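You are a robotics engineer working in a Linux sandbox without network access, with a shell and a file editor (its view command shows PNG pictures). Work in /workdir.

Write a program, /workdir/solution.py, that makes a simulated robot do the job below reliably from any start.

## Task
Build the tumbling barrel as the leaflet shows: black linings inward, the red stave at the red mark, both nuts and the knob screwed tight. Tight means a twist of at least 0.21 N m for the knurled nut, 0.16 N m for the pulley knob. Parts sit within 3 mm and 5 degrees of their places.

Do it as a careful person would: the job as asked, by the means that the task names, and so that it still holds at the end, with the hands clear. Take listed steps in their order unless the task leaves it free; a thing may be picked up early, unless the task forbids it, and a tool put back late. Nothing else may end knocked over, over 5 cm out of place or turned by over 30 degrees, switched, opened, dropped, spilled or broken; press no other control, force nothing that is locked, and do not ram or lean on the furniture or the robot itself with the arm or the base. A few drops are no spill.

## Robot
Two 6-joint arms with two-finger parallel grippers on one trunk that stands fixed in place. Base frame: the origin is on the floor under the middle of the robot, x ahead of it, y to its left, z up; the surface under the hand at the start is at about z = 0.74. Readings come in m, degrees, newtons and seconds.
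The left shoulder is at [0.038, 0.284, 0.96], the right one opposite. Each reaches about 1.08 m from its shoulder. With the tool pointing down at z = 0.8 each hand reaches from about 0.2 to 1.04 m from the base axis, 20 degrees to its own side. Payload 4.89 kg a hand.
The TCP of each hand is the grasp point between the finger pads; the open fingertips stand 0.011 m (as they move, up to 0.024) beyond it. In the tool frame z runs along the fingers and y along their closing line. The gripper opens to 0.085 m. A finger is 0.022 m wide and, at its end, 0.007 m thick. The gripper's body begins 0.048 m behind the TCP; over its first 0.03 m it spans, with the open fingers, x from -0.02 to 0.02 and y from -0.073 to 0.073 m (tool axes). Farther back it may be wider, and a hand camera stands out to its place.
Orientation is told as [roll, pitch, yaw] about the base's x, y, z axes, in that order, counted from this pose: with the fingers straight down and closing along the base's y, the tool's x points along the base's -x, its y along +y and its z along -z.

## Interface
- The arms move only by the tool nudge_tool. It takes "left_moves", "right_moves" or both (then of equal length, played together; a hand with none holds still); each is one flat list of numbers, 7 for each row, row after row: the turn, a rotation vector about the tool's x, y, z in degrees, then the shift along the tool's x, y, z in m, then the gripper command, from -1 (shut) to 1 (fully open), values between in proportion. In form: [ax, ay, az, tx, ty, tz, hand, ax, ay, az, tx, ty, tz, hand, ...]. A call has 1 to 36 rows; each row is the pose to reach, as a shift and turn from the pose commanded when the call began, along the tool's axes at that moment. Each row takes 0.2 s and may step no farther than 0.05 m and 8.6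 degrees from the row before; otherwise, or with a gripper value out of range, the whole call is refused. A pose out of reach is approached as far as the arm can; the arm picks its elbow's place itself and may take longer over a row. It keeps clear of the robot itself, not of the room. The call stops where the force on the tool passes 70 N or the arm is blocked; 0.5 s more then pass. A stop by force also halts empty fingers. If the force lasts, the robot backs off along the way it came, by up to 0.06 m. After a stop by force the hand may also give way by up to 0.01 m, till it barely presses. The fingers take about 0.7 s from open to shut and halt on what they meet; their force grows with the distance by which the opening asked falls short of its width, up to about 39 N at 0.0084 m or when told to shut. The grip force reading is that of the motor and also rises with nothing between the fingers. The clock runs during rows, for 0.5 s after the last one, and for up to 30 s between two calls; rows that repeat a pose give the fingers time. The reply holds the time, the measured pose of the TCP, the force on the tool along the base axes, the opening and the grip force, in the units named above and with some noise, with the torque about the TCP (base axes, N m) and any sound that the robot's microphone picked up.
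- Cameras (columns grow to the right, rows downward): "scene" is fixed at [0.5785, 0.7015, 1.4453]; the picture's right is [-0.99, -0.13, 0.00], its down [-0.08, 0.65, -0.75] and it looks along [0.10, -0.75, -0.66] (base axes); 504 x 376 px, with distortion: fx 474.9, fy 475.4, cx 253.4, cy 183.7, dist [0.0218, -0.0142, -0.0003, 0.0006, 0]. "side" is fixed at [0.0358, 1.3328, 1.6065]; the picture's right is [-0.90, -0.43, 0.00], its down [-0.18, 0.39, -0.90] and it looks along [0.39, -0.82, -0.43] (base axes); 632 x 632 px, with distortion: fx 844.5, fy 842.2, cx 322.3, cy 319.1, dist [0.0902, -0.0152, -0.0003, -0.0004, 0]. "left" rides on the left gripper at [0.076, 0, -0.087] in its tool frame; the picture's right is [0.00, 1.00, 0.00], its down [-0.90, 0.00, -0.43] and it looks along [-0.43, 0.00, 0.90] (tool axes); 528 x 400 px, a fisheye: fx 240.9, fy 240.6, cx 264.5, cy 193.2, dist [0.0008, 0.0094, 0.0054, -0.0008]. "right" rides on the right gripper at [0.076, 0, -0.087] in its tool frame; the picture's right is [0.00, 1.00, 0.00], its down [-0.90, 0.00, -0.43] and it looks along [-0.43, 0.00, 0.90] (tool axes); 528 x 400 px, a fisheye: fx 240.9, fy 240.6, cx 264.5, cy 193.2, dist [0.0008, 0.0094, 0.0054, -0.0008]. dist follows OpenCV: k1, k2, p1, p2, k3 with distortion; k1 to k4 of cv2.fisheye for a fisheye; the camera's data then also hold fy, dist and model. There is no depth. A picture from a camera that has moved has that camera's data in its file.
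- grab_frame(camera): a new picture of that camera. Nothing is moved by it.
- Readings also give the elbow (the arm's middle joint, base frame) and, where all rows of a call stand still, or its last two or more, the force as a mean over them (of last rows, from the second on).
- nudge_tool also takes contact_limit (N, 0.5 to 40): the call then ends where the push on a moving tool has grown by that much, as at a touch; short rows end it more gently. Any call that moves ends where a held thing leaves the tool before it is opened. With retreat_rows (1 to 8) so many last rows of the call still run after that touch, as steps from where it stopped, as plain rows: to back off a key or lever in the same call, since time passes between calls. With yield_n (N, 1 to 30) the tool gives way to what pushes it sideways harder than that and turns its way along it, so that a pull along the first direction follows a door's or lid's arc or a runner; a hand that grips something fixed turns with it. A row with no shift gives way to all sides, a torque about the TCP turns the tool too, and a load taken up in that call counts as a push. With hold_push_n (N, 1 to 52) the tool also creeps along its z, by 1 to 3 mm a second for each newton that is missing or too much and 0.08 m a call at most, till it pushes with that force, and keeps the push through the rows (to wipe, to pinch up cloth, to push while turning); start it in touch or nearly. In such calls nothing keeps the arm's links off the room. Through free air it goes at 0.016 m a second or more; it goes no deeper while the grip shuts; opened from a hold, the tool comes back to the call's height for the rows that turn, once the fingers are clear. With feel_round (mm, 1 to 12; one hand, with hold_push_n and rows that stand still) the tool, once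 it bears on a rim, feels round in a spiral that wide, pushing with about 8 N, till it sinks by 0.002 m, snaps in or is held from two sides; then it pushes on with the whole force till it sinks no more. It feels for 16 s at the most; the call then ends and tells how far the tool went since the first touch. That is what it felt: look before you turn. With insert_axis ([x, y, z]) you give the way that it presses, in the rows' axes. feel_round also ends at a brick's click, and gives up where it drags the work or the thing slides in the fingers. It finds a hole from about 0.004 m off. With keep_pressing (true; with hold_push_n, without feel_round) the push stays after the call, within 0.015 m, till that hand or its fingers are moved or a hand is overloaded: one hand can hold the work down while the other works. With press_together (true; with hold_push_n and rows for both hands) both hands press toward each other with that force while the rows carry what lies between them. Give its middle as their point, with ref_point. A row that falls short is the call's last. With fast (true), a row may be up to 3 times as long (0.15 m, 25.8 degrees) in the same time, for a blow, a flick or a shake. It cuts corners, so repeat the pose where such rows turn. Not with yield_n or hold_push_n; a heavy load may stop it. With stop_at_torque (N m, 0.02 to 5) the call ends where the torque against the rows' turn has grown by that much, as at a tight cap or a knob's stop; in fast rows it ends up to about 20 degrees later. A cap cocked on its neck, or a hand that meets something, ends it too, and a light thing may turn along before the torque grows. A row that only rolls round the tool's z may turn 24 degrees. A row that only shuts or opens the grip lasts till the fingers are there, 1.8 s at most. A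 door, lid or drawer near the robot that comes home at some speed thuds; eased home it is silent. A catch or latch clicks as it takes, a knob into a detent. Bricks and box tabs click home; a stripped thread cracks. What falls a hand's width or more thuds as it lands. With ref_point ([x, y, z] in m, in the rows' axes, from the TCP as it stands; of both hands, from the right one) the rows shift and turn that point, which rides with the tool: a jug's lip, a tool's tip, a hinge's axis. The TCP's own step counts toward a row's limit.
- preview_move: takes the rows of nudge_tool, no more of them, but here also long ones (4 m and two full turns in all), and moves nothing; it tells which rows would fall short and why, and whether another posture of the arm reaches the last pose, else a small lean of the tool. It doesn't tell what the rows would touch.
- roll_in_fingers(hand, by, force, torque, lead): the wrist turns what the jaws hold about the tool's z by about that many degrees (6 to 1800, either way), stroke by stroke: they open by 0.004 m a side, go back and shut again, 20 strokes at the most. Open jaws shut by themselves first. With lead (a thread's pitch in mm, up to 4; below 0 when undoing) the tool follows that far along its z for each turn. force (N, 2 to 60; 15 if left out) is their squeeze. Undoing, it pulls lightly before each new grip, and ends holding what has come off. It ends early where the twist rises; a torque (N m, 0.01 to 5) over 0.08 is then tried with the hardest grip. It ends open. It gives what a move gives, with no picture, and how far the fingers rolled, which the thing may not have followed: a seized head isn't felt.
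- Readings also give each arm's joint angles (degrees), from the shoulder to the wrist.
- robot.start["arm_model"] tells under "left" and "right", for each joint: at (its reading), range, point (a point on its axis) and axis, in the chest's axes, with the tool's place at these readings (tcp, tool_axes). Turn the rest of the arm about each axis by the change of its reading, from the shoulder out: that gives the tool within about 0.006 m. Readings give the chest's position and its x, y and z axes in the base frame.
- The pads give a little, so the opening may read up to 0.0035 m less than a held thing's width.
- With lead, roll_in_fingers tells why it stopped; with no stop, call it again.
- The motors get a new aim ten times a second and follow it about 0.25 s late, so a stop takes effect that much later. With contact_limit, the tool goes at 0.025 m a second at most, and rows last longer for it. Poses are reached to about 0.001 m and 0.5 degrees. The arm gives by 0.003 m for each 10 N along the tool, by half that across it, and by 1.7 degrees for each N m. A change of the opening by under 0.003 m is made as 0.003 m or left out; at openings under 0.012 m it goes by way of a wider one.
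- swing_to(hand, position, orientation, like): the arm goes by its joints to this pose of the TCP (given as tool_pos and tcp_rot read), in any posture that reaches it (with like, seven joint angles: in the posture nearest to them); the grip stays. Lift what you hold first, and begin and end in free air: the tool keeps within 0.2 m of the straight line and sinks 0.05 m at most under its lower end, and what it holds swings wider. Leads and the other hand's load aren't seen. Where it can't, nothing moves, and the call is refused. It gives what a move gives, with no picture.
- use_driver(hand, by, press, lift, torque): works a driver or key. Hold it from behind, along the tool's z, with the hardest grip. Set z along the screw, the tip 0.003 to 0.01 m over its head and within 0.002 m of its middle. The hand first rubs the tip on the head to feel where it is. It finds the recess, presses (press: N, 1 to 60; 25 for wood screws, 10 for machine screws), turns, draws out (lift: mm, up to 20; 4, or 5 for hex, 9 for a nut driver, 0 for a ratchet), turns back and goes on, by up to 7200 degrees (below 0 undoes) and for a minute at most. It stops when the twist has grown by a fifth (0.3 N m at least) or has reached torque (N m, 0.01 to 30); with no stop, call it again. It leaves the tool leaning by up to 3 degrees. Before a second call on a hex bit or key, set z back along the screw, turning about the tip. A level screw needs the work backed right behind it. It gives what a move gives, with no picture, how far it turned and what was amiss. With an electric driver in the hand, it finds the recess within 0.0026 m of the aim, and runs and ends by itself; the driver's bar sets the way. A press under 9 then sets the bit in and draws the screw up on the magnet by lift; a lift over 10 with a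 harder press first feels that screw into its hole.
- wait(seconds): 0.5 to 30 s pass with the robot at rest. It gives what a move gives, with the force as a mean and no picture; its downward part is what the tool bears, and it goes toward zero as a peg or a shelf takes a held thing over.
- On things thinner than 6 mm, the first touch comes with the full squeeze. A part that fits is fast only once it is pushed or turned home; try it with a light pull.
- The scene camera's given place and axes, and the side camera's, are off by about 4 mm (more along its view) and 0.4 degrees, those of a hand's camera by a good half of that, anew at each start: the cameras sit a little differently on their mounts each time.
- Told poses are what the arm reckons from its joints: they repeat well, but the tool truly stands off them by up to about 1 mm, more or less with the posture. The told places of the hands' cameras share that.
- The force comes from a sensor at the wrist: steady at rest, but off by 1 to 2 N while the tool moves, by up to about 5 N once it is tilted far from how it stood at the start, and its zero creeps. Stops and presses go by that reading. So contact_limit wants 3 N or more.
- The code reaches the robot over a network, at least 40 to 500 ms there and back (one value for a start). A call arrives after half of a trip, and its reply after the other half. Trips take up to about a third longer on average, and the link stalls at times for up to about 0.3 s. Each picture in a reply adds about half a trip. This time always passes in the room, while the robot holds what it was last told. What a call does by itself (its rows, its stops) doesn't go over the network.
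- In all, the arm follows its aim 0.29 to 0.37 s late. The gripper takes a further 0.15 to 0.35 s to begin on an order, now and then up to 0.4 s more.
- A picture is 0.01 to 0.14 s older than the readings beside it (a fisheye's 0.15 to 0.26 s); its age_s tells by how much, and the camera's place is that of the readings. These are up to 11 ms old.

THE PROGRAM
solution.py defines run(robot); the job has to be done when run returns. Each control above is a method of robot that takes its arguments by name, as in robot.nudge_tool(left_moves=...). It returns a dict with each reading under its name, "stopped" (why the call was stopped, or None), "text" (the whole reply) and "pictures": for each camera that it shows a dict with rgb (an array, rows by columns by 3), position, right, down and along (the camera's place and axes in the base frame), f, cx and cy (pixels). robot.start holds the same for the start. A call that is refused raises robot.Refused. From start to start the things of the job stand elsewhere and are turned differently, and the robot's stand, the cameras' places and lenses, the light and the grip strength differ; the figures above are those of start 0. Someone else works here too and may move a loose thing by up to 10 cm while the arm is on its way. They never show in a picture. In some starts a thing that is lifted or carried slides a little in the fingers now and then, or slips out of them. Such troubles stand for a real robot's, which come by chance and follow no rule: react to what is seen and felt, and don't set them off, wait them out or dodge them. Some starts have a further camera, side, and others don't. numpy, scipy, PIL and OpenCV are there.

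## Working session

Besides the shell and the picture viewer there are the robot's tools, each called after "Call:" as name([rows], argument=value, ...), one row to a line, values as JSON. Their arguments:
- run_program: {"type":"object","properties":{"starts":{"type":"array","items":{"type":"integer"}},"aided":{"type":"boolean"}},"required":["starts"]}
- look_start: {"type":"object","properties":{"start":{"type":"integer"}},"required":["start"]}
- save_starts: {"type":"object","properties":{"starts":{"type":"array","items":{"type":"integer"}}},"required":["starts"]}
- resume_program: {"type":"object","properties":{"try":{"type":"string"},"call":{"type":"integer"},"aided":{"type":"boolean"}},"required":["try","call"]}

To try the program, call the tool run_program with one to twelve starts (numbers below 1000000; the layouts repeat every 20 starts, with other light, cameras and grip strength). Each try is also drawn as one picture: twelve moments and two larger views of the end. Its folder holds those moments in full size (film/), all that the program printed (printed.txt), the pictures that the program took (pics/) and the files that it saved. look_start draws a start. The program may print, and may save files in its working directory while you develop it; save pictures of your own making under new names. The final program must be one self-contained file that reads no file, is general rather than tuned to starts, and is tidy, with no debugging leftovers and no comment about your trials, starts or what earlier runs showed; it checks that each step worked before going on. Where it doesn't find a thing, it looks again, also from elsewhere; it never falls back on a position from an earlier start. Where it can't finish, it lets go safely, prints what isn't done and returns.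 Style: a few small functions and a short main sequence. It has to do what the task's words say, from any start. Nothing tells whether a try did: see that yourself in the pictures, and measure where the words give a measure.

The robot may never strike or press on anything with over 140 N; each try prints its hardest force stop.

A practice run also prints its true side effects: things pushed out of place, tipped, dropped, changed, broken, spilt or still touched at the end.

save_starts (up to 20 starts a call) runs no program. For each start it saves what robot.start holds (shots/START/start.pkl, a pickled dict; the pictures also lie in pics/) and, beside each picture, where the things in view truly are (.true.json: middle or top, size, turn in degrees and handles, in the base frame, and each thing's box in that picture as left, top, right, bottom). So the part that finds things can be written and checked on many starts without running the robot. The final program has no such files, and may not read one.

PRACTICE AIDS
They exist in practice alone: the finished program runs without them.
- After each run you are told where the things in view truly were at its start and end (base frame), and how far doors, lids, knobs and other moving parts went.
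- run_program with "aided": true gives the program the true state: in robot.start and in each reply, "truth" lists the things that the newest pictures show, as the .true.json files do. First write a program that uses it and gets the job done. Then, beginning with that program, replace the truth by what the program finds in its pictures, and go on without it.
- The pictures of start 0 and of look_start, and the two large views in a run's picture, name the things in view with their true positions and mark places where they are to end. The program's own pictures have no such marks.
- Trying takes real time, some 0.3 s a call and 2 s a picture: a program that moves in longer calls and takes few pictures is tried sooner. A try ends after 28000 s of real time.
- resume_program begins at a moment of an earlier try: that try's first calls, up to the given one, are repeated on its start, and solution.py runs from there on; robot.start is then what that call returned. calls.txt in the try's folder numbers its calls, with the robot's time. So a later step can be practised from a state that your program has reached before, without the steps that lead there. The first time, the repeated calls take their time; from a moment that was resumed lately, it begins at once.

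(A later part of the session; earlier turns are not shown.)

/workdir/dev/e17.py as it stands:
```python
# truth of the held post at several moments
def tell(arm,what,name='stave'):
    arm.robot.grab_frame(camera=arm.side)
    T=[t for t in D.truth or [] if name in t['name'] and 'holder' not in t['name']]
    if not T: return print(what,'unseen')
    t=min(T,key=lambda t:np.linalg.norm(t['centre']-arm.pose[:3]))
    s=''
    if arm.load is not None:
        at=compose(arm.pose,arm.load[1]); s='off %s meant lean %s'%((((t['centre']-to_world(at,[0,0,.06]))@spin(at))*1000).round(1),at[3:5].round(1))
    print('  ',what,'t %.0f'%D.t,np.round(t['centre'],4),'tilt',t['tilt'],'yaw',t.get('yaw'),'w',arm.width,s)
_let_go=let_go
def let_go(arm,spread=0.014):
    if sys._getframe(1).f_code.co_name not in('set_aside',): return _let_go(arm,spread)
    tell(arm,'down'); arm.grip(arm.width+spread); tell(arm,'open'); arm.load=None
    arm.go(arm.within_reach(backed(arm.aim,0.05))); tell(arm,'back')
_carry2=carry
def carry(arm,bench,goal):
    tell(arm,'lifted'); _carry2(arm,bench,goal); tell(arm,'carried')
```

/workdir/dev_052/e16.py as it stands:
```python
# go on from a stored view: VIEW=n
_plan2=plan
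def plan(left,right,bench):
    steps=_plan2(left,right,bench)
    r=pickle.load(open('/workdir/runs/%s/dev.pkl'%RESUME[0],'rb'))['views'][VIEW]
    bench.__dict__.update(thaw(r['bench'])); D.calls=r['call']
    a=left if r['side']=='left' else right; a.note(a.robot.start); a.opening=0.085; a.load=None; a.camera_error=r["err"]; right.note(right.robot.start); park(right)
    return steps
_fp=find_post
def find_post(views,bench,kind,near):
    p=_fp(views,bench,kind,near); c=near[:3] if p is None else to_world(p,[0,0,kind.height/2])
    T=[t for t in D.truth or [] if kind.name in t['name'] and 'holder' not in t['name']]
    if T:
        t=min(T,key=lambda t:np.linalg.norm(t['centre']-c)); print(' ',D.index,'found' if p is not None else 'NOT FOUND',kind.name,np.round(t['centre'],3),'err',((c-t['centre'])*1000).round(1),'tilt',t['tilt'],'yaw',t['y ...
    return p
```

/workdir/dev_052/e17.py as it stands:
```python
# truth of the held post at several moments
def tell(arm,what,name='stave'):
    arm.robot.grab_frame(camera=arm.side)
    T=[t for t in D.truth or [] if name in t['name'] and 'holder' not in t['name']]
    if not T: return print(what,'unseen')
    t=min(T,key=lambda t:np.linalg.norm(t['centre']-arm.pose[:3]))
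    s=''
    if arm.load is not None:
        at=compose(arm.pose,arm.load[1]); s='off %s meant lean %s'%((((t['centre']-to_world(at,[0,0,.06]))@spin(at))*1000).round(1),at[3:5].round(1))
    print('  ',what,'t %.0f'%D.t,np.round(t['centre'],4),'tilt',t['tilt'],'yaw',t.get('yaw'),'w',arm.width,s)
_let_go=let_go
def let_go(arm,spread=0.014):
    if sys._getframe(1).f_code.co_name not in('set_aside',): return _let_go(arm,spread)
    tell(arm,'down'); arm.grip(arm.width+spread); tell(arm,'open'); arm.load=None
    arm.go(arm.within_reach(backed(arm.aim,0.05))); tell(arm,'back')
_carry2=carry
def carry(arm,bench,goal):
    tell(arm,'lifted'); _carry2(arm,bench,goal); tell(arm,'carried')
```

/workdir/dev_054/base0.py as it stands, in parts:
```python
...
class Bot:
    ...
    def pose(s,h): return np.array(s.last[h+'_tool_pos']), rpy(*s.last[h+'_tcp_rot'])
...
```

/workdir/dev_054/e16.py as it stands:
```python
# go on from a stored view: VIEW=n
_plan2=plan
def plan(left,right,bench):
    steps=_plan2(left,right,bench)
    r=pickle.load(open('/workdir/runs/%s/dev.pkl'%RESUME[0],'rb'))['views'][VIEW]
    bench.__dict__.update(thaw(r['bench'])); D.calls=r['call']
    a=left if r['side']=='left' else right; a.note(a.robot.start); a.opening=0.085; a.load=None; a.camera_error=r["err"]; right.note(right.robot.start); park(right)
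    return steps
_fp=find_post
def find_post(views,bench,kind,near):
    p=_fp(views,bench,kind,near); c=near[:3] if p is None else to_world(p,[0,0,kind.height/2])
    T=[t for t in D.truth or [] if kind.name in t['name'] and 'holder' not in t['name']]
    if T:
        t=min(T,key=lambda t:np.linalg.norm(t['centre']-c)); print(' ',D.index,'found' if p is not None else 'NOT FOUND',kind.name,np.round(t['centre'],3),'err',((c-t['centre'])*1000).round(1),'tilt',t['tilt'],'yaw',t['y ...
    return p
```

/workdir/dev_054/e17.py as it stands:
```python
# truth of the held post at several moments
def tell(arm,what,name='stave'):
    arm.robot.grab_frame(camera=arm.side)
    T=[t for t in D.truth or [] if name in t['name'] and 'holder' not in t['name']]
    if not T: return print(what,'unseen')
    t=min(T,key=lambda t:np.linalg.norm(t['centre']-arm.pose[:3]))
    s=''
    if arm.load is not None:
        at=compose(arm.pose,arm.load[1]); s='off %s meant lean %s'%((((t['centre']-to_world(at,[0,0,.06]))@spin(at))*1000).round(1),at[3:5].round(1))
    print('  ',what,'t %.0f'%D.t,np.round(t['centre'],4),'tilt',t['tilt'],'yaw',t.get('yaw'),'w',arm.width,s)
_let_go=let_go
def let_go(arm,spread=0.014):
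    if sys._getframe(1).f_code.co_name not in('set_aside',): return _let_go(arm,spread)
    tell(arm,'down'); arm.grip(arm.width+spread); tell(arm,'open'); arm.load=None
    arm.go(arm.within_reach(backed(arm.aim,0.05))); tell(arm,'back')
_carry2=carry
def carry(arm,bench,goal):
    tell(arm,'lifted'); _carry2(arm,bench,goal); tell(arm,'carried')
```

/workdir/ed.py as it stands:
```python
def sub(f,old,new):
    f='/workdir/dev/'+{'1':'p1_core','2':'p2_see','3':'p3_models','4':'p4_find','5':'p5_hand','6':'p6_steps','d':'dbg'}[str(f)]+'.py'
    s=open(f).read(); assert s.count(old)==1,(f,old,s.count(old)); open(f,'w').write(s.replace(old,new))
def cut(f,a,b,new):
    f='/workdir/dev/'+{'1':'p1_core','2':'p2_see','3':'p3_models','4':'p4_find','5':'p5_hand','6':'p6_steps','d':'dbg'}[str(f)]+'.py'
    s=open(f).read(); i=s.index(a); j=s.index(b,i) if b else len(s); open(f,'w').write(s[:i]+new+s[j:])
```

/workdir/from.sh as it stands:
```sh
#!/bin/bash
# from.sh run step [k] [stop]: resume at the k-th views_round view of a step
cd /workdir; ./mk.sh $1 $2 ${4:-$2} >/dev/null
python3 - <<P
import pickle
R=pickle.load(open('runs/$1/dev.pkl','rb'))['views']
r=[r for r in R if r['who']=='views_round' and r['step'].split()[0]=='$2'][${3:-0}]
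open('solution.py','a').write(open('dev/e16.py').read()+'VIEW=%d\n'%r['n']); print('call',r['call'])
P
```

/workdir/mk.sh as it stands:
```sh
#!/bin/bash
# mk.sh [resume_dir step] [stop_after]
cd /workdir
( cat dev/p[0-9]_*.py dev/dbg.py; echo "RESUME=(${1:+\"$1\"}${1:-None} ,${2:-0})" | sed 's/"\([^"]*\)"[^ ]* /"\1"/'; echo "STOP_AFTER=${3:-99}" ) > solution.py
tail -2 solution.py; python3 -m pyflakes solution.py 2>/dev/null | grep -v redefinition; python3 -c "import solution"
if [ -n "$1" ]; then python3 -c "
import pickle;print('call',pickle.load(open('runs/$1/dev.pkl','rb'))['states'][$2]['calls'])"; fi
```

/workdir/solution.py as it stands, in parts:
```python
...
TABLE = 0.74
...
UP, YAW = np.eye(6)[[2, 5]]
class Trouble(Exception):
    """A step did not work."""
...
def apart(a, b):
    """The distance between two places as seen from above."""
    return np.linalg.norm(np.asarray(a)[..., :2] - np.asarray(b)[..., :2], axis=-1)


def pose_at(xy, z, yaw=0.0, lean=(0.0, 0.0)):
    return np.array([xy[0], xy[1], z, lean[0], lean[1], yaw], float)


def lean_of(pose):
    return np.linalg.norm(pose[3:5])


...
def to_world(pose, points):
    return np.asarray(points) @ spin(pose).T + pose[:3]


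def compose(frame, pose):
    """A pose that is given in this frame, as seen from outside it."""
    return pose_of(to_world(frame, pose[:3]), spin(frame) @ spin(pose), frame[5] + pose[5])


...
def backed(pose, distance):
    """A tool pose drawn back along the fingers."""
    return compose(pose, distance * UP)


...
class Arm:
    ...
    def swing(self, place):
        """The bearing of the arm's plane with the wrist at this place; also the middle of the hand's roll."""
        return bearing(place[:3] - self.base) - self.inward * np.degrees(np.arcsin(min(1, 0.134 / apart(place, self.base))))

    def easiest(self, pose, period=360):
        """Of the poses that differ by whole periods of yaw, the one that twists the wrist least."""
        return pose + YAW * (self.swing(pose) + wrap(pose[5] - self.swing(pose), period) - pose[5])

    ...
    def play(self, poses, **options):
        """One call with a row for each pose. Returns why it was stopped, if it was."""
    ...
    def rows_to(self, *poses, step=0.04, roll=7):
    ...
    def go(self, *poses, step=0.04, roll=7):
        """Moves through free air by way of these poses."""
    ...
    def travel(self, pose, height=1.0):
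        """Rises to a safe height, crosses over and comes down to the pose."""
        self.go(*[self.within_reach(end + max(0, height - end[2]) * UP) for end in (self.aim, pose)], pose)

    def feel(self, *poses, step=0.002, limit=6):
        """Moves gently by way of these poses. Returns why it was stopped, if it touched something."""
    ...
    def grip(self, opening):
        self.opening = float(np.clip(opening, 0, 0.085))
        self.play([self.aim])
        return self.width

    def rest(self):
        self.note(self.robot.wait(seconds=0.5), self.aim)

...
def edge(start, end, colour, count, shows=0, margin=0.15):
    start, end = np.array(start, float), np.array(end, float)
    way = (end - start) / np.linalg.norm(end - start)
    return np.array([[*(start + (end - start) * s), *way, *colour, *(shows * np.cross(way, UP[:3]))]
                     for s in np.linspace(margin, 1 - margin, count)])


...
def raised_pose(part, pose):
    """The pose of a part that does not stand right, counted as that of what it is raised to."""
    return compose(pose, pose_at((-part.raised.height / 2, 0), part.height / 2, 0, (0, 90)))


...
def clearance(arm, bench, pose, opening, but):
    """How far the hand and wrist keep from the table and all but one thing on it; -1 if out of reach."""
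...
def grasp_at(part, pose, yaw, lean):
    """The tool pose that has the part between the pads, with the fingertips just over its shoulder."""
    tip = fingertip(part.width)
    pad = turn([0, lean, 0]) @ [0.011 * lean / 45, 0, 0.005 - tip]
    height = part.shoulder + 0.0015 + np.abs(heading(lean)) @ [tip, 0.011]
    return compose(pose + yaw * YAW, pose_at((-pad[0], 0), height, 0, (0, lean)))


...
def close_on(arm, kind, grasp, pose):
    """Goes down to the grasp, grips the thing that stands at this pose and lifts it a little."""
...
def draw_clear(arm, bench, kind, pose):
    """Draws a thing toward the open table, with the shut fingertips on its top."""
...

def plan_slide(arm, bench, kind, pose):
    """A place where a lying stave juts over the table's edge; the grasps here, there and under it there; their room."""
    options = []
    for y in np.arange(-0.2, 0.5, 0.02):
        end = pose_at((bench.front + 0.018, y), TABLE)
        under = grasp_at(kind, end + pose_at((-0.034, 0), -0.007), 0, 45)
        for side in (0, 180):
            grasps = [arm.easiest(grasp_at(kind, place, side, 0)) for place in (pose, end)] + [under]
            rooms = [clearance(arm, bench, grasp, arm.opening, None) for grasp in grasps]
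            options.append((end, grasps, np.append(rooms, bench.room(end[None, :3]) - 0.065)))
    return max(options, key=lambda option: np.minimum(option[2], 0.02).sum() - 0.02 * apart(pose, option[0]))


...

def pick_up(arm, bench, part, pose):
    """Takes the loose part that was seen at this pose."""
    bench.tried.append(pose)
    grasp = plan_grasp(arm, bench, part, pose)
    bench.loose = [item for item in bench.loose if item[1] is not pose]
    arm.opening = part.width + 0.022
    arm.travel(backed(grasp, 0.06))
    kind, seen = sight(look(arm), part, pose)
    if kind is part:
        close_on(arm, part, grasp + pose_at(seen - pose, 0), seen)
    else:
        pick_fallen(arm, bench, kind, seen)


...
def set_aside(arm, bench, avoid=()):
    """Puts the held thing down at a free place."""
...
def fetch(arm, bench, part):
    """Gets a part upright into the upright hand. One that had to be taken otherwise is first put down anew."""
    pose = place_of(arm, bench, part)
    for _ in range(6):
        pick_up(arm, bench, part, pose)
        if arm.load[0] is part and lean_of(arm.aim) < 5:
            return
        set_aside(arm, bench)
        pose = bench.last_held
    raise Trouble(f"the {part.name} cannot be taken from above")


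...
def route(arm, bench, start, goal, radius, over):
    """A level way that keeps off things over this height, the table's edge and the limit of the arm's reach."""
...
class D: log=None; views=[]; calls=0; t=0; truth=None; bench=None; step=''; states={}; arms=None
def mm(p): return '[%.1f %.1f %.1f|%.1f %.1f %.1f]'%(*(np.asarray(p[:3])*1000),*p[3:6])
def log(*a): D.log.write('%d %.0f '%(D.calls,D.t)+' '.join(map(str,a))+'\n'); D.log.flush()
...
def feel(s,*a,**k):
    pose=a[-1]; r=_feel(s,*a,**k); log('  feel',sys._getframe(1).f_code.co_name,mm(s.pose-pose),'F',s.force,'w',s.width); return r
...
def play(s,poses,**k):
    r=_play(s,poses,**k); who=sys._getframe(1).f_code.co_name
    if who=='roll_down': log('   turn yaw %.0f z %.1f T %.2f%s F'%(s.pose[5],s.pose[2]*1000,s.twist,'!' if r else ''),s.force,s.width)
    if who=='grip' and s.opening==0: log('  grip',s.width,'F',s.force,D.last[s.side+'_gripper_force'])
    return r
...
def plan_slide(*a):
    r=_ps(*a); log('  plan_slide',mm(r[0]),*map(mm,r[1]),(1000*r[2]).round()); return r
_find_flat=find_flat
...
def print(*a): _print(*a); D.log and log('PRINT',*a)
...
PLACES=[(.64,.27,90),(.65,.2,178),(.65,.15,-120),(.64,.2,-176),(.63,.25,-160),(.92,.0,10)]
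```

```bash
cd /workdir && python3 - <<'E'
from ed import *
cut(5,'def plan_slide(','def pick_up(','''def grasp_under(kind, pose):
    """The leaning grasp that reaches under the bevels of a lying stave whose foot juts over the table's edge."""
    return grasp_at(kind, compose(pose, pose_at((-0.034, 0), -0.007)), 0, 45)


def plan_slide(arm, bench, kind, pose):
    """The tool poses at both ends of a lying stave's slide to the table's edge, and the least room on hand."""
    options = []
    for y in np.arange(-0.2, 0.5, 0.02):
        end = pose_at((bench.front + 0.018, y), TABLE)
        for side in (0, 180):
            grasps = [arm.easiest(grasp_at(kind, place, side, 0)) for place in (pose, end)]
            rooms = [clearance(arm, bench, grasp, arm.opening, None) for grasp in grasps + [grasp_under(kind, end)]]
            options.append((*grasps, np.append(rooms, bench.room(end[None, :3]) - 0.065)))
    here, there, rooms = max(options, key=lambda option: np.minimum(option[2], 0.02).sum() - 0.02 * apart(pose, option[1]))
    return here, there, rooms.min()


def slide_to_edge(arm, bench, kind, pose):
    """Slides a lying stave over the table till its foot juts over the edge. It is turned where there is most room."""
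    arm.opening = kind.width + 0.018
    here, there, room = plan_slide(arm, bench, kind, pose)
    if room < -0.004 or lean_of(pose) > 3:
        return draw_clear(arm, bench, kind, pose)
    places = np.insert(route(arm, bench, here, there, 0.075, 0), 2, TABLE, 1)
    widest = np.argmax(np.minimum(bench.room(places), 0.09))
    way = [pose_at(place, grasp[2], grasp[5] + arm.swing(place) - arm.swing(grasp))
           for grasp, leg in ((here, places[:widest + 1]), (there, places[widest:])) for place in leg]
    arm.travel(backed(here, 0.03))
    if arm.feel(here, step=0.005, limit=8):
        raise Trouble(f"something is in the way to the {kind.name}")
    arm.grip(kind.width - 0.005)
    arm.feel(*way, step=0.01, limit=20)
    bench.last_held = pose_at(arm.pose, TABLE)
    let_go(arm, 0.02)


def pick_over_edge(arm, bench, kind, pose):
    """Takes a lying stave by its foot if that juts over the table's edge, and else slides it there."""
    if to_world(pose, [(-0.022, y, 0) for y in (-0.03, 0.03)])[:, 0].max() > bench.front:
        return slide_to_edge(arm, bench, kind, pose)
    arm.opening, grasp = kind.width + 0.018, grasp_under(kind, pose)
    arm.travel(backed(grasp, 0.06))
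    close_on(arm, kind.raised, grasp, raised_pose(kind, pose))


''')
sub(5,'''        set_aside(arm, bench)
        bench.last_held = compose(bench.last_held, pose_at((-0.01, 0), 0))
''','''        if arm.load is not None:
            set_aside(arm, bench)
            bench.last_held = compose(bench.last_held, pose_at((-0.01, 0), 0))
''')
sub('d',"log('  plan_slide',mm(r[0]),*map(mm,r[1]),(1000*r[2]).round())","log('  plan_slide',mm(r[0]),mm(r[1]),round(1000*r[2]))")
E
cat > dev/e22.py <<'E'
# first slide the lying stave to a test place
_poe=pick_over_edge
def pick_over_edge(arm,bench,kind,pose):
    if not PLACES: return _poe(arm,bench,kind,pose)
    x,y,yaw=PLACES.pop(0); leg=pose_at((x,y),TABLE,yaw)
    a,b=[arm.easiest(grasp_at(kind,p,0,0)) for p in (pose,leg)]
    arm.opening=.072; arm.travel(backed(a,.03),.85); arm.feel(a); arm.grip(.049)
    arm.feel(pose_at(b,a[2],a[5]),b,step=.01,limit=20); bench.last_held=pose_at(arm.pose,TABLE); let_go(arm,.02)
E
./from.sh 054_start54 11 24; cat dev/e22.py dev/e17.py >> solution.py; echo 'PLACES=[(.65,.15,-120)]' >> solution.py
```

```text
call 507
```

Call:
resume_program(try="054_start54", call=507, aided=true)

```text
start 54: the program ran to its end; ended at 1978 s after 407 calls; force stops 0; side effects: none; picture: runs/062_start54/film.png
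truly, at the start (base frame, m): barrel foot middle [0.796, -0.078, 0.824], turned -93.0 degrees; barrel stave middle [0.752, 0.233, 0.806], turned 91.0 degrees; barrel stave middle [0.802, 0.234, 0.806], turned 91.0 degrees; barrel stave middle [0.852, 0.236, 0.806], turned 91.0 degrees; barrel stave middle [0.902, 0.237, 0.806], turned 91.0 degrees; red hatch stave middle [0.755, 0.153, 0.806], turned 91.0 degrees; barrel stave middle [0.805, 0.154, 0.806], turned 91.0 degrees; barrel stave middle [0.854, 0.156, 0.806], turned 91.0 degrees; barrel stave middle [0.904, 0.157, 0.806], turned 91.0 degrees; lifter bar middle [0.786, 0.299, 0.8], turned -89.0 degrees; lifter bar middle [0.866, 0.301, 0.8], turned -89.0 degrees; barrel top plate middle [0.835, -0.317, 0.776], turned -7.0 degrees; nylon spacer middle [0.687, -0.224, 0.744], turned 72.0 degrees; nylon spacer middle [0.598, -0.068, 0.744], turned -76.0 degrees; belt pulley middle [0.616, -0.536, 0.748], turned 4.0 degrees; knurled nut middle [0.643, -0.31, 0.746], turned 146.0 degrees
truly, at the end (base frame, m): barrel foot middle [0.721, -0.03, 0.824], turned -97.0 degrees; barrel stave middle [0.776, -0.061, 0.812], turned -120.0 degrees; barrel stave middle [0.753, 0.024, 0.812], turned -29.0 degrees; barrel stave middle [0.704, 0.031, 0.812], turned 16.0 degrees; barrel stave middle [0.902, 0.237, 0.806], turned 91.0 degrees; red hatch stave middle [0.66, -0.047, 0.812], turned 106.0 degrees; barrel stave middle [0.691, -0.085, 0.812], turned 151.0 degrees; barrel stave middle [0.738, -0.091, 0.812], turned -164.0 degrees; barrel stave middle [0.785, -0.013, 0.812], turned -74.0 degrees; lifter bar middle [0.724, 0.0, 0.806], turned -97.0 degrees; lifter bar middle [0.718, -0.06, 0.806], turned -97.0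 degrees; barrel top plate middle [0.835, -0.317, 0.776], turned -7.0 degrees; nylon spacer middle [0.687, -0.224, 0.744], turned 72.0 degrees; nylon spacer middle [0.598, -0.128, 0.744], turned -77.0 degrees; belt pulley middle [0.616, -0.536, 0.748], turned 4.0 degrees; knurled nut middle [0.643, -0.31, 0.746], turned 146.0 degrees
  11 found stave [0.586 0.168 0.745] err [-1.2 -0.4  0. ] tilt 90 yaw -105.0
  11 found stave [0.651 0.149 0.745] err [-0.   0.7  0. ] tilt 90 yaw 150.0
  11 found stave [0.563 0.141 0.745] err [-0.  -0.3  0. ] tilt 90 yaw -90.0
Trouble with a stave: the left arm cannot reach [  0.574   0.141   0.799  -0.042  45.    360.053].
  11 found stave [0.563 0.141 0.745] err [-0.1 -0.1  0. ] tilt 90 yaw -90.0
Trouble with a stave: the stave has slipped out of the fingers.
  11 found stave [0.562 0.142 0.745] err [-0.5 -0.2  0. ] tilt 90 yaw -90.0
Trouble with a stave: the stave has slipped out of the fingers.
  11 found stave [0.56  0.143 0.745] err [-1.  1.  0.] tilt 90 yaw -91.0
Trouble with a stave: the stave has slipped out of the fingers.
  11 found stave [0.559 0.144 0.745] err [-0.8  0.3  0. ] tilt 90 yaw -91.0
Trouble with a stave: the left arm cannot reach [  0.569   0.144   0.799   1.042  44.988 358.673].
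  11 found stave [0.559 0.144 0.745] err [-0.5  0.4  0. ] tilt 90 yaw -91.0
Trouble with a stave: the stave has slipped out of the fingers.
  11 found stave [0.558 0.144 0.745] err [-0.6  0.8  0. ] tilt 90 yaw -91.0
Trouble with a stave: the left arm cannot reach [  0.569   0.145   0.799   1.176  44.985 358.502].
  11 found stave [0.558 0.144 0.745] err [-0.2  0.8  0. ] tilt 90 yaw -91.0
Trouble with a stave: the stave has slipped out of the fingers.
  11 found stave [0.557 0.145 0.745] err [-0.6  0.3  0. ] tilt 90 yaw -92.0
   lifted t 1883 [0.557 0.145 0.77 ] tilt 90 yaw -92.0 w 0.0553 off [ 0.  -1.   0.8] meant lean [ 2.3 90. ]
   carried t 1890 [0.635 0.146 0.826] tilt 1 yaw -105.0 w 0.0553 off [ 0.1 -0.6  1.2] meant lean [-0. -0.]
   down t 1896 [0.635 0.146 0.8  ] tilt 1 yaw -105.0 w 0.0553 off [-0.3 -1.   0.7] meant lean [-0.  -0.1]
   open t 1898 [0.635 0.147 0.8  ] tilt 0 yaw -105.0 w 0.07 off [-0.6  0.   0.7] meant lean [-0.  -0.1]
   back t 1900 [0.635 0.147 0.8  ] tilt 0 yaw -105.0 w 0.07 
  11 found stave [0.635 0.147 0.8  ] err [-0.1  0.1  0. ] tilt 0 yaw -105.0
dev stop
calls 914 t 1978.1 views 95
```

```bash
cd /workdir && grep -v "fit \| look \|top_grasp\|recover" runs/062_start54/log.txt | cut -c1-150 | sed -n 8,46p
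```

```text
553 1173   plan_slide [651.0 149.7 761.5|0.0 -0.0 -118.6] [560.5 140.0 761.5|0.0 0.0 0.0] 28
556 1193   feel slide_to_edge [0.6 0.8 0.1|0.0 0.1 0.1] F [-0.6  1.3  0.8] w 0.0721
559 1206   feel slide_to_edge [1.4 0.7 3.2|0.1 -0.4 0.1] F [1.5 0.3 7.2] w 0.0504
561 1210   pick_over_edge -> None
580 1245   find_post -> [503.0 140.6 745.0|-0.1 90.0 180.1]
580 1245 PRINT   11 found stave [0.563 0.141 0.745] err [-0.  -0.3  0. ] tilt 90 yaw -90.0
580 1245   TROUBLE in pick_over_edge the left arm cannot reach [  0.574   0.141   0.799  -0.042  45.    360.053]
580 1245 PRINT Trouble with a stave: the left arm cannot reach [  0.574   0.141   0.799  -0.042  45.    360.053].
619 1323   find_post -> [502.9 141.0 745.0|0.1 90.0 -180.1]
619 1323 PRINT   11 found stave [0.563 0.141 0.745] err [-0.1 -0.1  0. ] tilt 90 yaw -90.0
622 1339   feel close_on [0.4 0.9 0.2|-0.1 -0.1 0.4] F [-1.9  2.2  3.4] w 0.0724
623 1342   grip 0.0528 F [-2.   1.8  3.8] 27.8
624 1343    STOP stopped in row 3 (left hand): the held thing left the tool; the commanded pose is now the measured one
624 1343   TROUBLE in pick_fallen the stave has slipped out of the fingers
624 1343 PRINT Trouble with a stave: the stave has slipped out of the fingers.
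654 1402   find_post -> [501.5 141.4 745.0|-0.6 90.0 -179.6]
654 1402 PRINT   11 found stave [0.562 0.142 0.745] err [-0.5 -0.2  0. ] tilt 90 yaw -90.0
657 1418   feel close_on [0.2 0.2 -0.1|0.0 -0.1 0.2] F [-1.8  2.1  3. ] w 0.0721
658 1420   grip 0.0553 F [-2.2  2.3  2.9] 28.3
659 1422    STOP stopped in row 3 (left hand): the held thing left the tool; the commanded pose is now the measured one
659 1422   TROUBLE in pick_over_edge the stave has slipped out of the fingers
659 1422 PRINT Trouble with a stave: the stave has slipped out of the fingers.
689 1481   find_post -> [499.0 144.9 745.0|1.3 90.0 -180.8]
689 1481 PRINT   11 found stave [0.56  0.143 0.745] err [-1.  1.  0.] tilt 90 yaw -91.0
692 1496   feel close_on [0.5 0.6 0.2|0.1 0.1 -0.1] F [-2.3  1.7  3. ] w 0.0724
693 1499   grip 0.0528 F [-1.8  2.1  5.9] 29.3
694 1500    STOP stopped in row 3 (left hand): the held thing left the tool; the commanded pose is now the measured one
694 1500   TROUBLE in pick_fallen the stave has slipped out of the fingers
694 1500 PRINT Trouble with a stave: the stave has slipped out of the fingers.
724 1560   find_post -> [498.2 145.7 745.0|2.1 90.0 178.7]
724 1560 PRINT   11 found stave [0.559 0.144 0.745] err [-0.8  0.3  0. ] tilt 90 yaw -91.0
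724 1560   TROUBLE in pick_over_edge the left arm cannot reach [  0.569   0.144   0.799   1.042  44.988 358.673]
724 1560 PRINT Trouble with a stave: the left arm cannot reach [  0.569   0.144   0.799   1.042  44.988 358.673].
756 1629   find_post -> [498.5 146.4 745.0|3.0 89.9 -181.9]
756 1629 PRINT   11 found stave [0.559 0.144 0.745] err [-0.5  0.4  0. ] tilt 90 yaw -91.0
759 1644   feel close_on [0.4 0.5 -0.4|0.1 -0.1 -0.0] F [-2.4  2.4  2.8] w 0.0724
760 1646   grip 0.0528 F [-1.8  2.6  3.4] 28.8
761 1648    STOP stopped in row 3 (left hand): the held thing left the tool; the commanded pose is now the measured one
761 1648   TROUBLE in pick_fallen the stave has slipped out of the fingers
```

```bash
cd /workdir && python3 - <<'E'
from ed import *
sub(5,"def grasp_under(kind, pose):","def grasp_under(arm, kind, pose):")
sub(5,"    return grasp_at(kind, compose(pose, pose_at((-0.034, 0), -0.007)), 0, 45)","    return arm.easiest(grasp_at(kind, compose(pose, pose_at((-0.034, 0), -0.007)), 0, 45))")
sub(5,"[grasp_under(kind, end)]","[grasp_under(arm, kind, end)]")
sub(5,"0.018, grasp_under(kind, pose)","0.018, grasp_under(arm, kind, pose)")
E
cat > dev/e23.py <<'E'
# repeated under-grips at the table's edge
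def stave_now(arm):
    arm.robot.grab_frame(camera=arm.side)
    T=[t for t in D.truth if 'stave' in t['name'] and 'holder' not in t['name']]
    return min(T,key=lambda t:np.linalg.norm(t['centre']-arm.pose[:3]))
_poe=pick_over_edge
def pick_over_edge(arm,bench,kind,pose):
    if pose[0]>bench.front+.024: return _poe(arm,bench,kind,pose)
    for off,dep in VAR:
        arm.opening=.072; g=arm.easiest(grasp_at(kind,compose(pose,pose_at((off,0),dep)),0,45))
        arm.travel(backed(g,.05),.8); s=arm.feel(g,step=.005,limit=8); w=arm.grip(0)
        s2=arm.play(arm.rows_to(g+.012*UP,step=.01)); arm.rest(); t=stave_now(arm)
        print(off,dep,'blocked' if s else '',w,'LOST' if s2 else '',np.round(t['centre'],3),t['tilt'],arm.width)
        if not s2: arm.feel(g)
        arm.grip(.072); arm.go(backed(g,.05)); t=stave_now(arm); pose=pose_at(t['centre'],TABLE,t['yaw']+90)
        if pose[0]<bench.front+.009: break
    raise KeyboardInterrupt
E
./from.sh 054_start54 11 24; cat dev/e23.py >> solution.py; echo 'VAR=[(-.034,-.007),(-.032,-.0115)]*9' >> solution.py
```

```text
call 507
```

Call:
resume_program(try="054_start54", call=507, aided=true)

```text
start 54: the program ran to its end; ended at 2199 s after 548 calls; force stops 2, the hardest at 85 N; side effects: barrel stave on the floor; picture: runs/063_start54/film.png
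truly, at the start (base frame, m): barrel foot middle [0.796, -0.078, 0.824], turned -93.0 degrees; barrel stave middle [0.752, 0.233, 0.806], turned 91.0 degrees; barrel stave middle [0.802, 0.234, 0.806], turned 91.0 degrees; barrel stave middle [0.852, 0.236, 0.806], turned 91.0 degrees; barrel stave middle [0.902, 0.237, 0.806], turned 91.0 degrees; red hatch stave middle [0.755, 0.153, 0.806], turned 91.0 degrees; barrel stave middle [0.805, 0.154, 0.806], turned 91.0 degrees; barrel stave middle [0.854, 0.156, 0.806], turned 91.0 degrees; barrel stave middle [0.904, 0.157, 0.806], turned 91.0 degrees; lifter bar middle [0.786, 0.299, 0.8], turned -89.0 degrees; lifter bar middle [0.866, 0.301, 0.8], turned -89.0 degrees; barrel top plate middle [0.835, -0.317, 0.776], turned -7.0 degrees; nylon spacer middle [0.687, -0.224, 0.744], turned 72.0 degrees; nylon spacer middle [0.598, -0.068, 0.744], turned -76.0 degrees; belt pulley middle [0.616, -0.536, 0.748], turned 4.0 degrees; knurled nut middle [0.643, -0.31, 0.746], turned 146.0 degrees
truly, at the end (base frame, m): barrel foot middle [0.684, 0.04, 0.824], turned 43.0 degrees; barrel stave middle [0.661, 0.101, 0.812], turned 21.0 degrees; barrel stave middle [0.625, 0.016, 0.812], turned 111.0 degrees; barrel stave middle [-0.029, 0.383, 0.005], turned -107.0 degrees; barrel stave middle [0.907, 0.242, 0.806], turned 90.0 degrees; red hatch stave middle [0.765, 0.026, 0.825], turned -107.0 degrees; barrel stave middle [0.743, 0.068, 0.821], turned -69.0 degrees; barrel stave middle [0.71, 0.101, 0.813], turned -24.0 degrees; barrel stave middle [0.627, 0.065, 0.812], turned 66.0 degrees; lifter bar middle [0.673, 0.054, 0.776], turned 127.0 degrees; lifter bar middle [0.706, 0.06, 0.806], turned 43.0 degrees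; barrel top plate middle [0.835, -0.317, 0.776], turned -7.0 degrees; nylon spacer middle [0.687, -0.224, 0.744], turned 72.0 degrees; nylon spacer middle [0.575, -0.145, 0.744], turned -74.0 degrees; belt pulley middle [0.616, -0.536, 0.748], turned 4.0 degrees; knurled nut middle [0.643, -0.31, 0.746], turned 146.0 degrees
  11 found stave [0.586 0.168 0.745] err [-1.1 -0.2  0. ] tilt 90 yaw -105.0
  11 found stave [0.562 0.16  0.745] err [-0.6 -0.4  0. ] tilt 90 yaw -90.0
-0.034 -0.007  0.0553  [0.562 0.16  0.757] 90 0.0553
-0.032 -0.0115  0.0553  [0.561 0.16  0.757] 90 0.0553
-0.034 -0.007  0.0553  [0.561 0.16  0.757] 90 0.0553
-0.032 -0.0115  0.0553  [0.561 0.16  0.757] 90 0.0553
-0.034 -0.007  0.0553  [0.561 0.16  0.757] 90 0.0553
-0.032 -0.0115  0.0553  [0.56  0.159 0.757] 90 0.0553
-0.034 -0.007  0.0553  [0.561 0.16  0.756] 89 0.0553
-0.032 -0.0115  0.0553  [0.561 0.16  0.757] 90 0.0553
-0.034 -0.007  0.0553  [0.561 0.16  0.757] 89 0.0553
-0.032 -0.0115  0.0553  [0.561 0.16  0.757] 90 0.0553
-0.034 -0.007  0.0553  [0.561 0.159 0.745] 90 0.0486
-0.032 -0.0115 blocked 0.0129  [ 0.694 -0.015  0.812] 0 0.0119
-0.034 -0.007 blocked 0.0 LOST [ 0.628 -0.013  0.812] 0 0.0
Trouble with a stave: the left arm cannot reach [  0.772   0.022   0.787  12.404  43.257 -16.   ].
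Trouble with a stave: the barrel is not to be seen.
Trouble with a stave: the barrel is not to be seen.
Trouble with a stave: the barrel is not to be seen.
Trouble with a stave: the barrel is not to be seen.
Trouble with a stave: the barrel is not to be seen.
Trouble with a stave: the barrel is not to be seen.
Trouble with a stave: the barrel is not to be seen.
Trouble with a stave: the barrel is not to be seen.
Trouble with a stave: the barrel is not to be seen.
Not done: a stave, a stave, clearing the left hand, the top plate, the spacer, the spacer, the nut, the nut, tightening the nut, tightening the nut, tightening the nut, tightening the nut, tightening the nut, the pulley, the knob, tightening the knob, tightening the knob, clearing the right hand.
calls 1055 t 2198.7 views 91
```

```bash
cd /workdir && python3 - <<'E'
from ed import *
sub(5,"pose_at((-0.034, 0), -0.007)), 0, 45))","pose_at((-0.032, 0), -0.0115)), 0, 45))")
E
./from.sh 054_start54 11 24; cat dev/e22.py dev/e17.py >> solution.py; echo 'PLACES=[(.65,.15,-120)]' >> solution.py
```

```text
call 507
```

Call:
resume_program(try="054_start54", call=507, aided=true)

```text
start 54: the program ran to its end; ended at 1382 s after 141 calls; force stops 0; side effects: none; picture: runs/064_start54/film.png
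truly, at the start (base frame, m): barrel foot middle [0.796, -0.078, 0.824], turned -93.0 degrees; barrel stave middle [0.752, 0.233, 0.806], turned 91.0 degrees; barrel stave middle [0.802, 0.234, 0.806], turned 91.0 degrees; barrel stave middle [0.852, 0.236, 0.806], turned 91.0 degrees; barrel stave middle [0.902, 0.237, 0.806], turned 91.0 degrees; red hatch stave middle [0.755, 0.153, 0.806], turned 91.0 degrees; barrel stave middle [0.805, 0.154, 0.806], turned 91.0 degrees; barrel stave middle [0.854, 0.156, 0.806], turned 91.0 degrees; barrel stave middle [0.904, 0.157, 0.806], turned 91.0 degrees; lifter bar middle [0.786, 0.299, 0.8], turned -89.0 degrees; lifter bar middle [0.866, 0.301, 0.8], turned -89.0 degrees; barrel top plate middle [0.835, -0.317, 0.776], turned -7.0 degrees; nylon spacer middle [0.687, -0.224, 0.744], turned 72.0 degrees; nylon spacer middle [0.598, -0.068, 0.744], turned -76.0 degrees; belt pulley middle [0.616, -0.536, 0.748], turned 4.0 degrees; knurled nut middle [0.643, -0.31, 0.746], turned 146.0 degrees
truly, at the end (base frame, m): barrel foot middle [0.721, -0.03, 0.824], turned -97.0 degrees; barrel stave middle [0.776, -0.061, 0.812], turned -120.0 degrees; barrel stave middle [0.753, 0.024, 0.812], turned -29.0 degrees; barrel stave middle [0.704, 0.03, 0.812], turned 16.0 degrees; barrel stave middle [0.902, 0.237, 0.806], turned 91.0 degrees; red hatch stave middle [0.66, -0.047, 0.812], turned 106.0 degrees; barrel stave middle [0.691, -0.085, 0.812], turned 151.0 degrees; barrel stave middle [0.738, -0.091, 0.812], turned -164.0 degrees; barrel stave middle [0.785, -0.013, 0.812], turned -74.0 degrees; lifter bar middle [0.724, 0.0, 0.806], turned -97.0 degrees; lifter bar middle [0.718, -0.06, 0.806], turned -97.0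 degrees; barrel top plate middle [0.835, -0.317, 0.776], turned -7.0 degrees; nylon spacer middle [0.687, -0.224, 0.744], turned 72.0 degrees; nylon spacer middle [0.598, -0.128, 0.744], turned -77.0 degrees; belt pulley middle [0.616, -0.536, 0.748], turned 4.0 degrees; knurled nut middle [0.643, -0.31, 0.746], turned 146.0 degrees
  11 found stave [0.586 0.168 0.745] err [-0.8 -0.1  0. ] tilt 90 yaw -105.0
  11 found stave [0.651 0.149 0.745] err [-0.4  0.5  0. ] tilt 90 yaw 151.0
  11 found stave [0.562 0.141 0.745] err [-0.3  0.5  0. ] tilt 90 yaw -90.0
   lifted t 1275 [0.562 0.141 0.77 ] tilt 90 yaw -90.0 w 0.0553 off [-0.4  0.2  0.6] meant lean [ 0.3 90. ]
   carried t 1282 [0.641 0.152 0.825] tilt 1 yaw -105.0 w 0.0553 off [-0.9  0.1  0.1] meant lean [ 0.3 -0.2]
   down t 1290 [0.642 0.152 0.8  ] tilt 1 yaw -105.0 w 0.0553 off [-0.4  0.2  0. ] meant lean [-0.4 -0.1]
   open t 1293 [0.642 0.151 0.8  ] tilt 0 yaw -105.0 w 0.07 off [-0.1 -0.8  0. ] meant lean [-0.4 -0.1]
   back t 1295 [0.642 0.151 0.8  ] tilt 0 yaw -105.0 w 0.07 
  11 found stave [0.642 0.151 0.8  ] err [-0.  0. -0.] tilt 0 yaw -105.0
dev stop
calls 648 t 1382.0 views 23
```

```bash
cd /workdir && rm -rf dev_065 && cp -r dev dev_065 && ./mk.sh && cp solution.py /tmp/sol.py
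```

```text
RESUME=(None ,0)
STOP_AFTER=99
```

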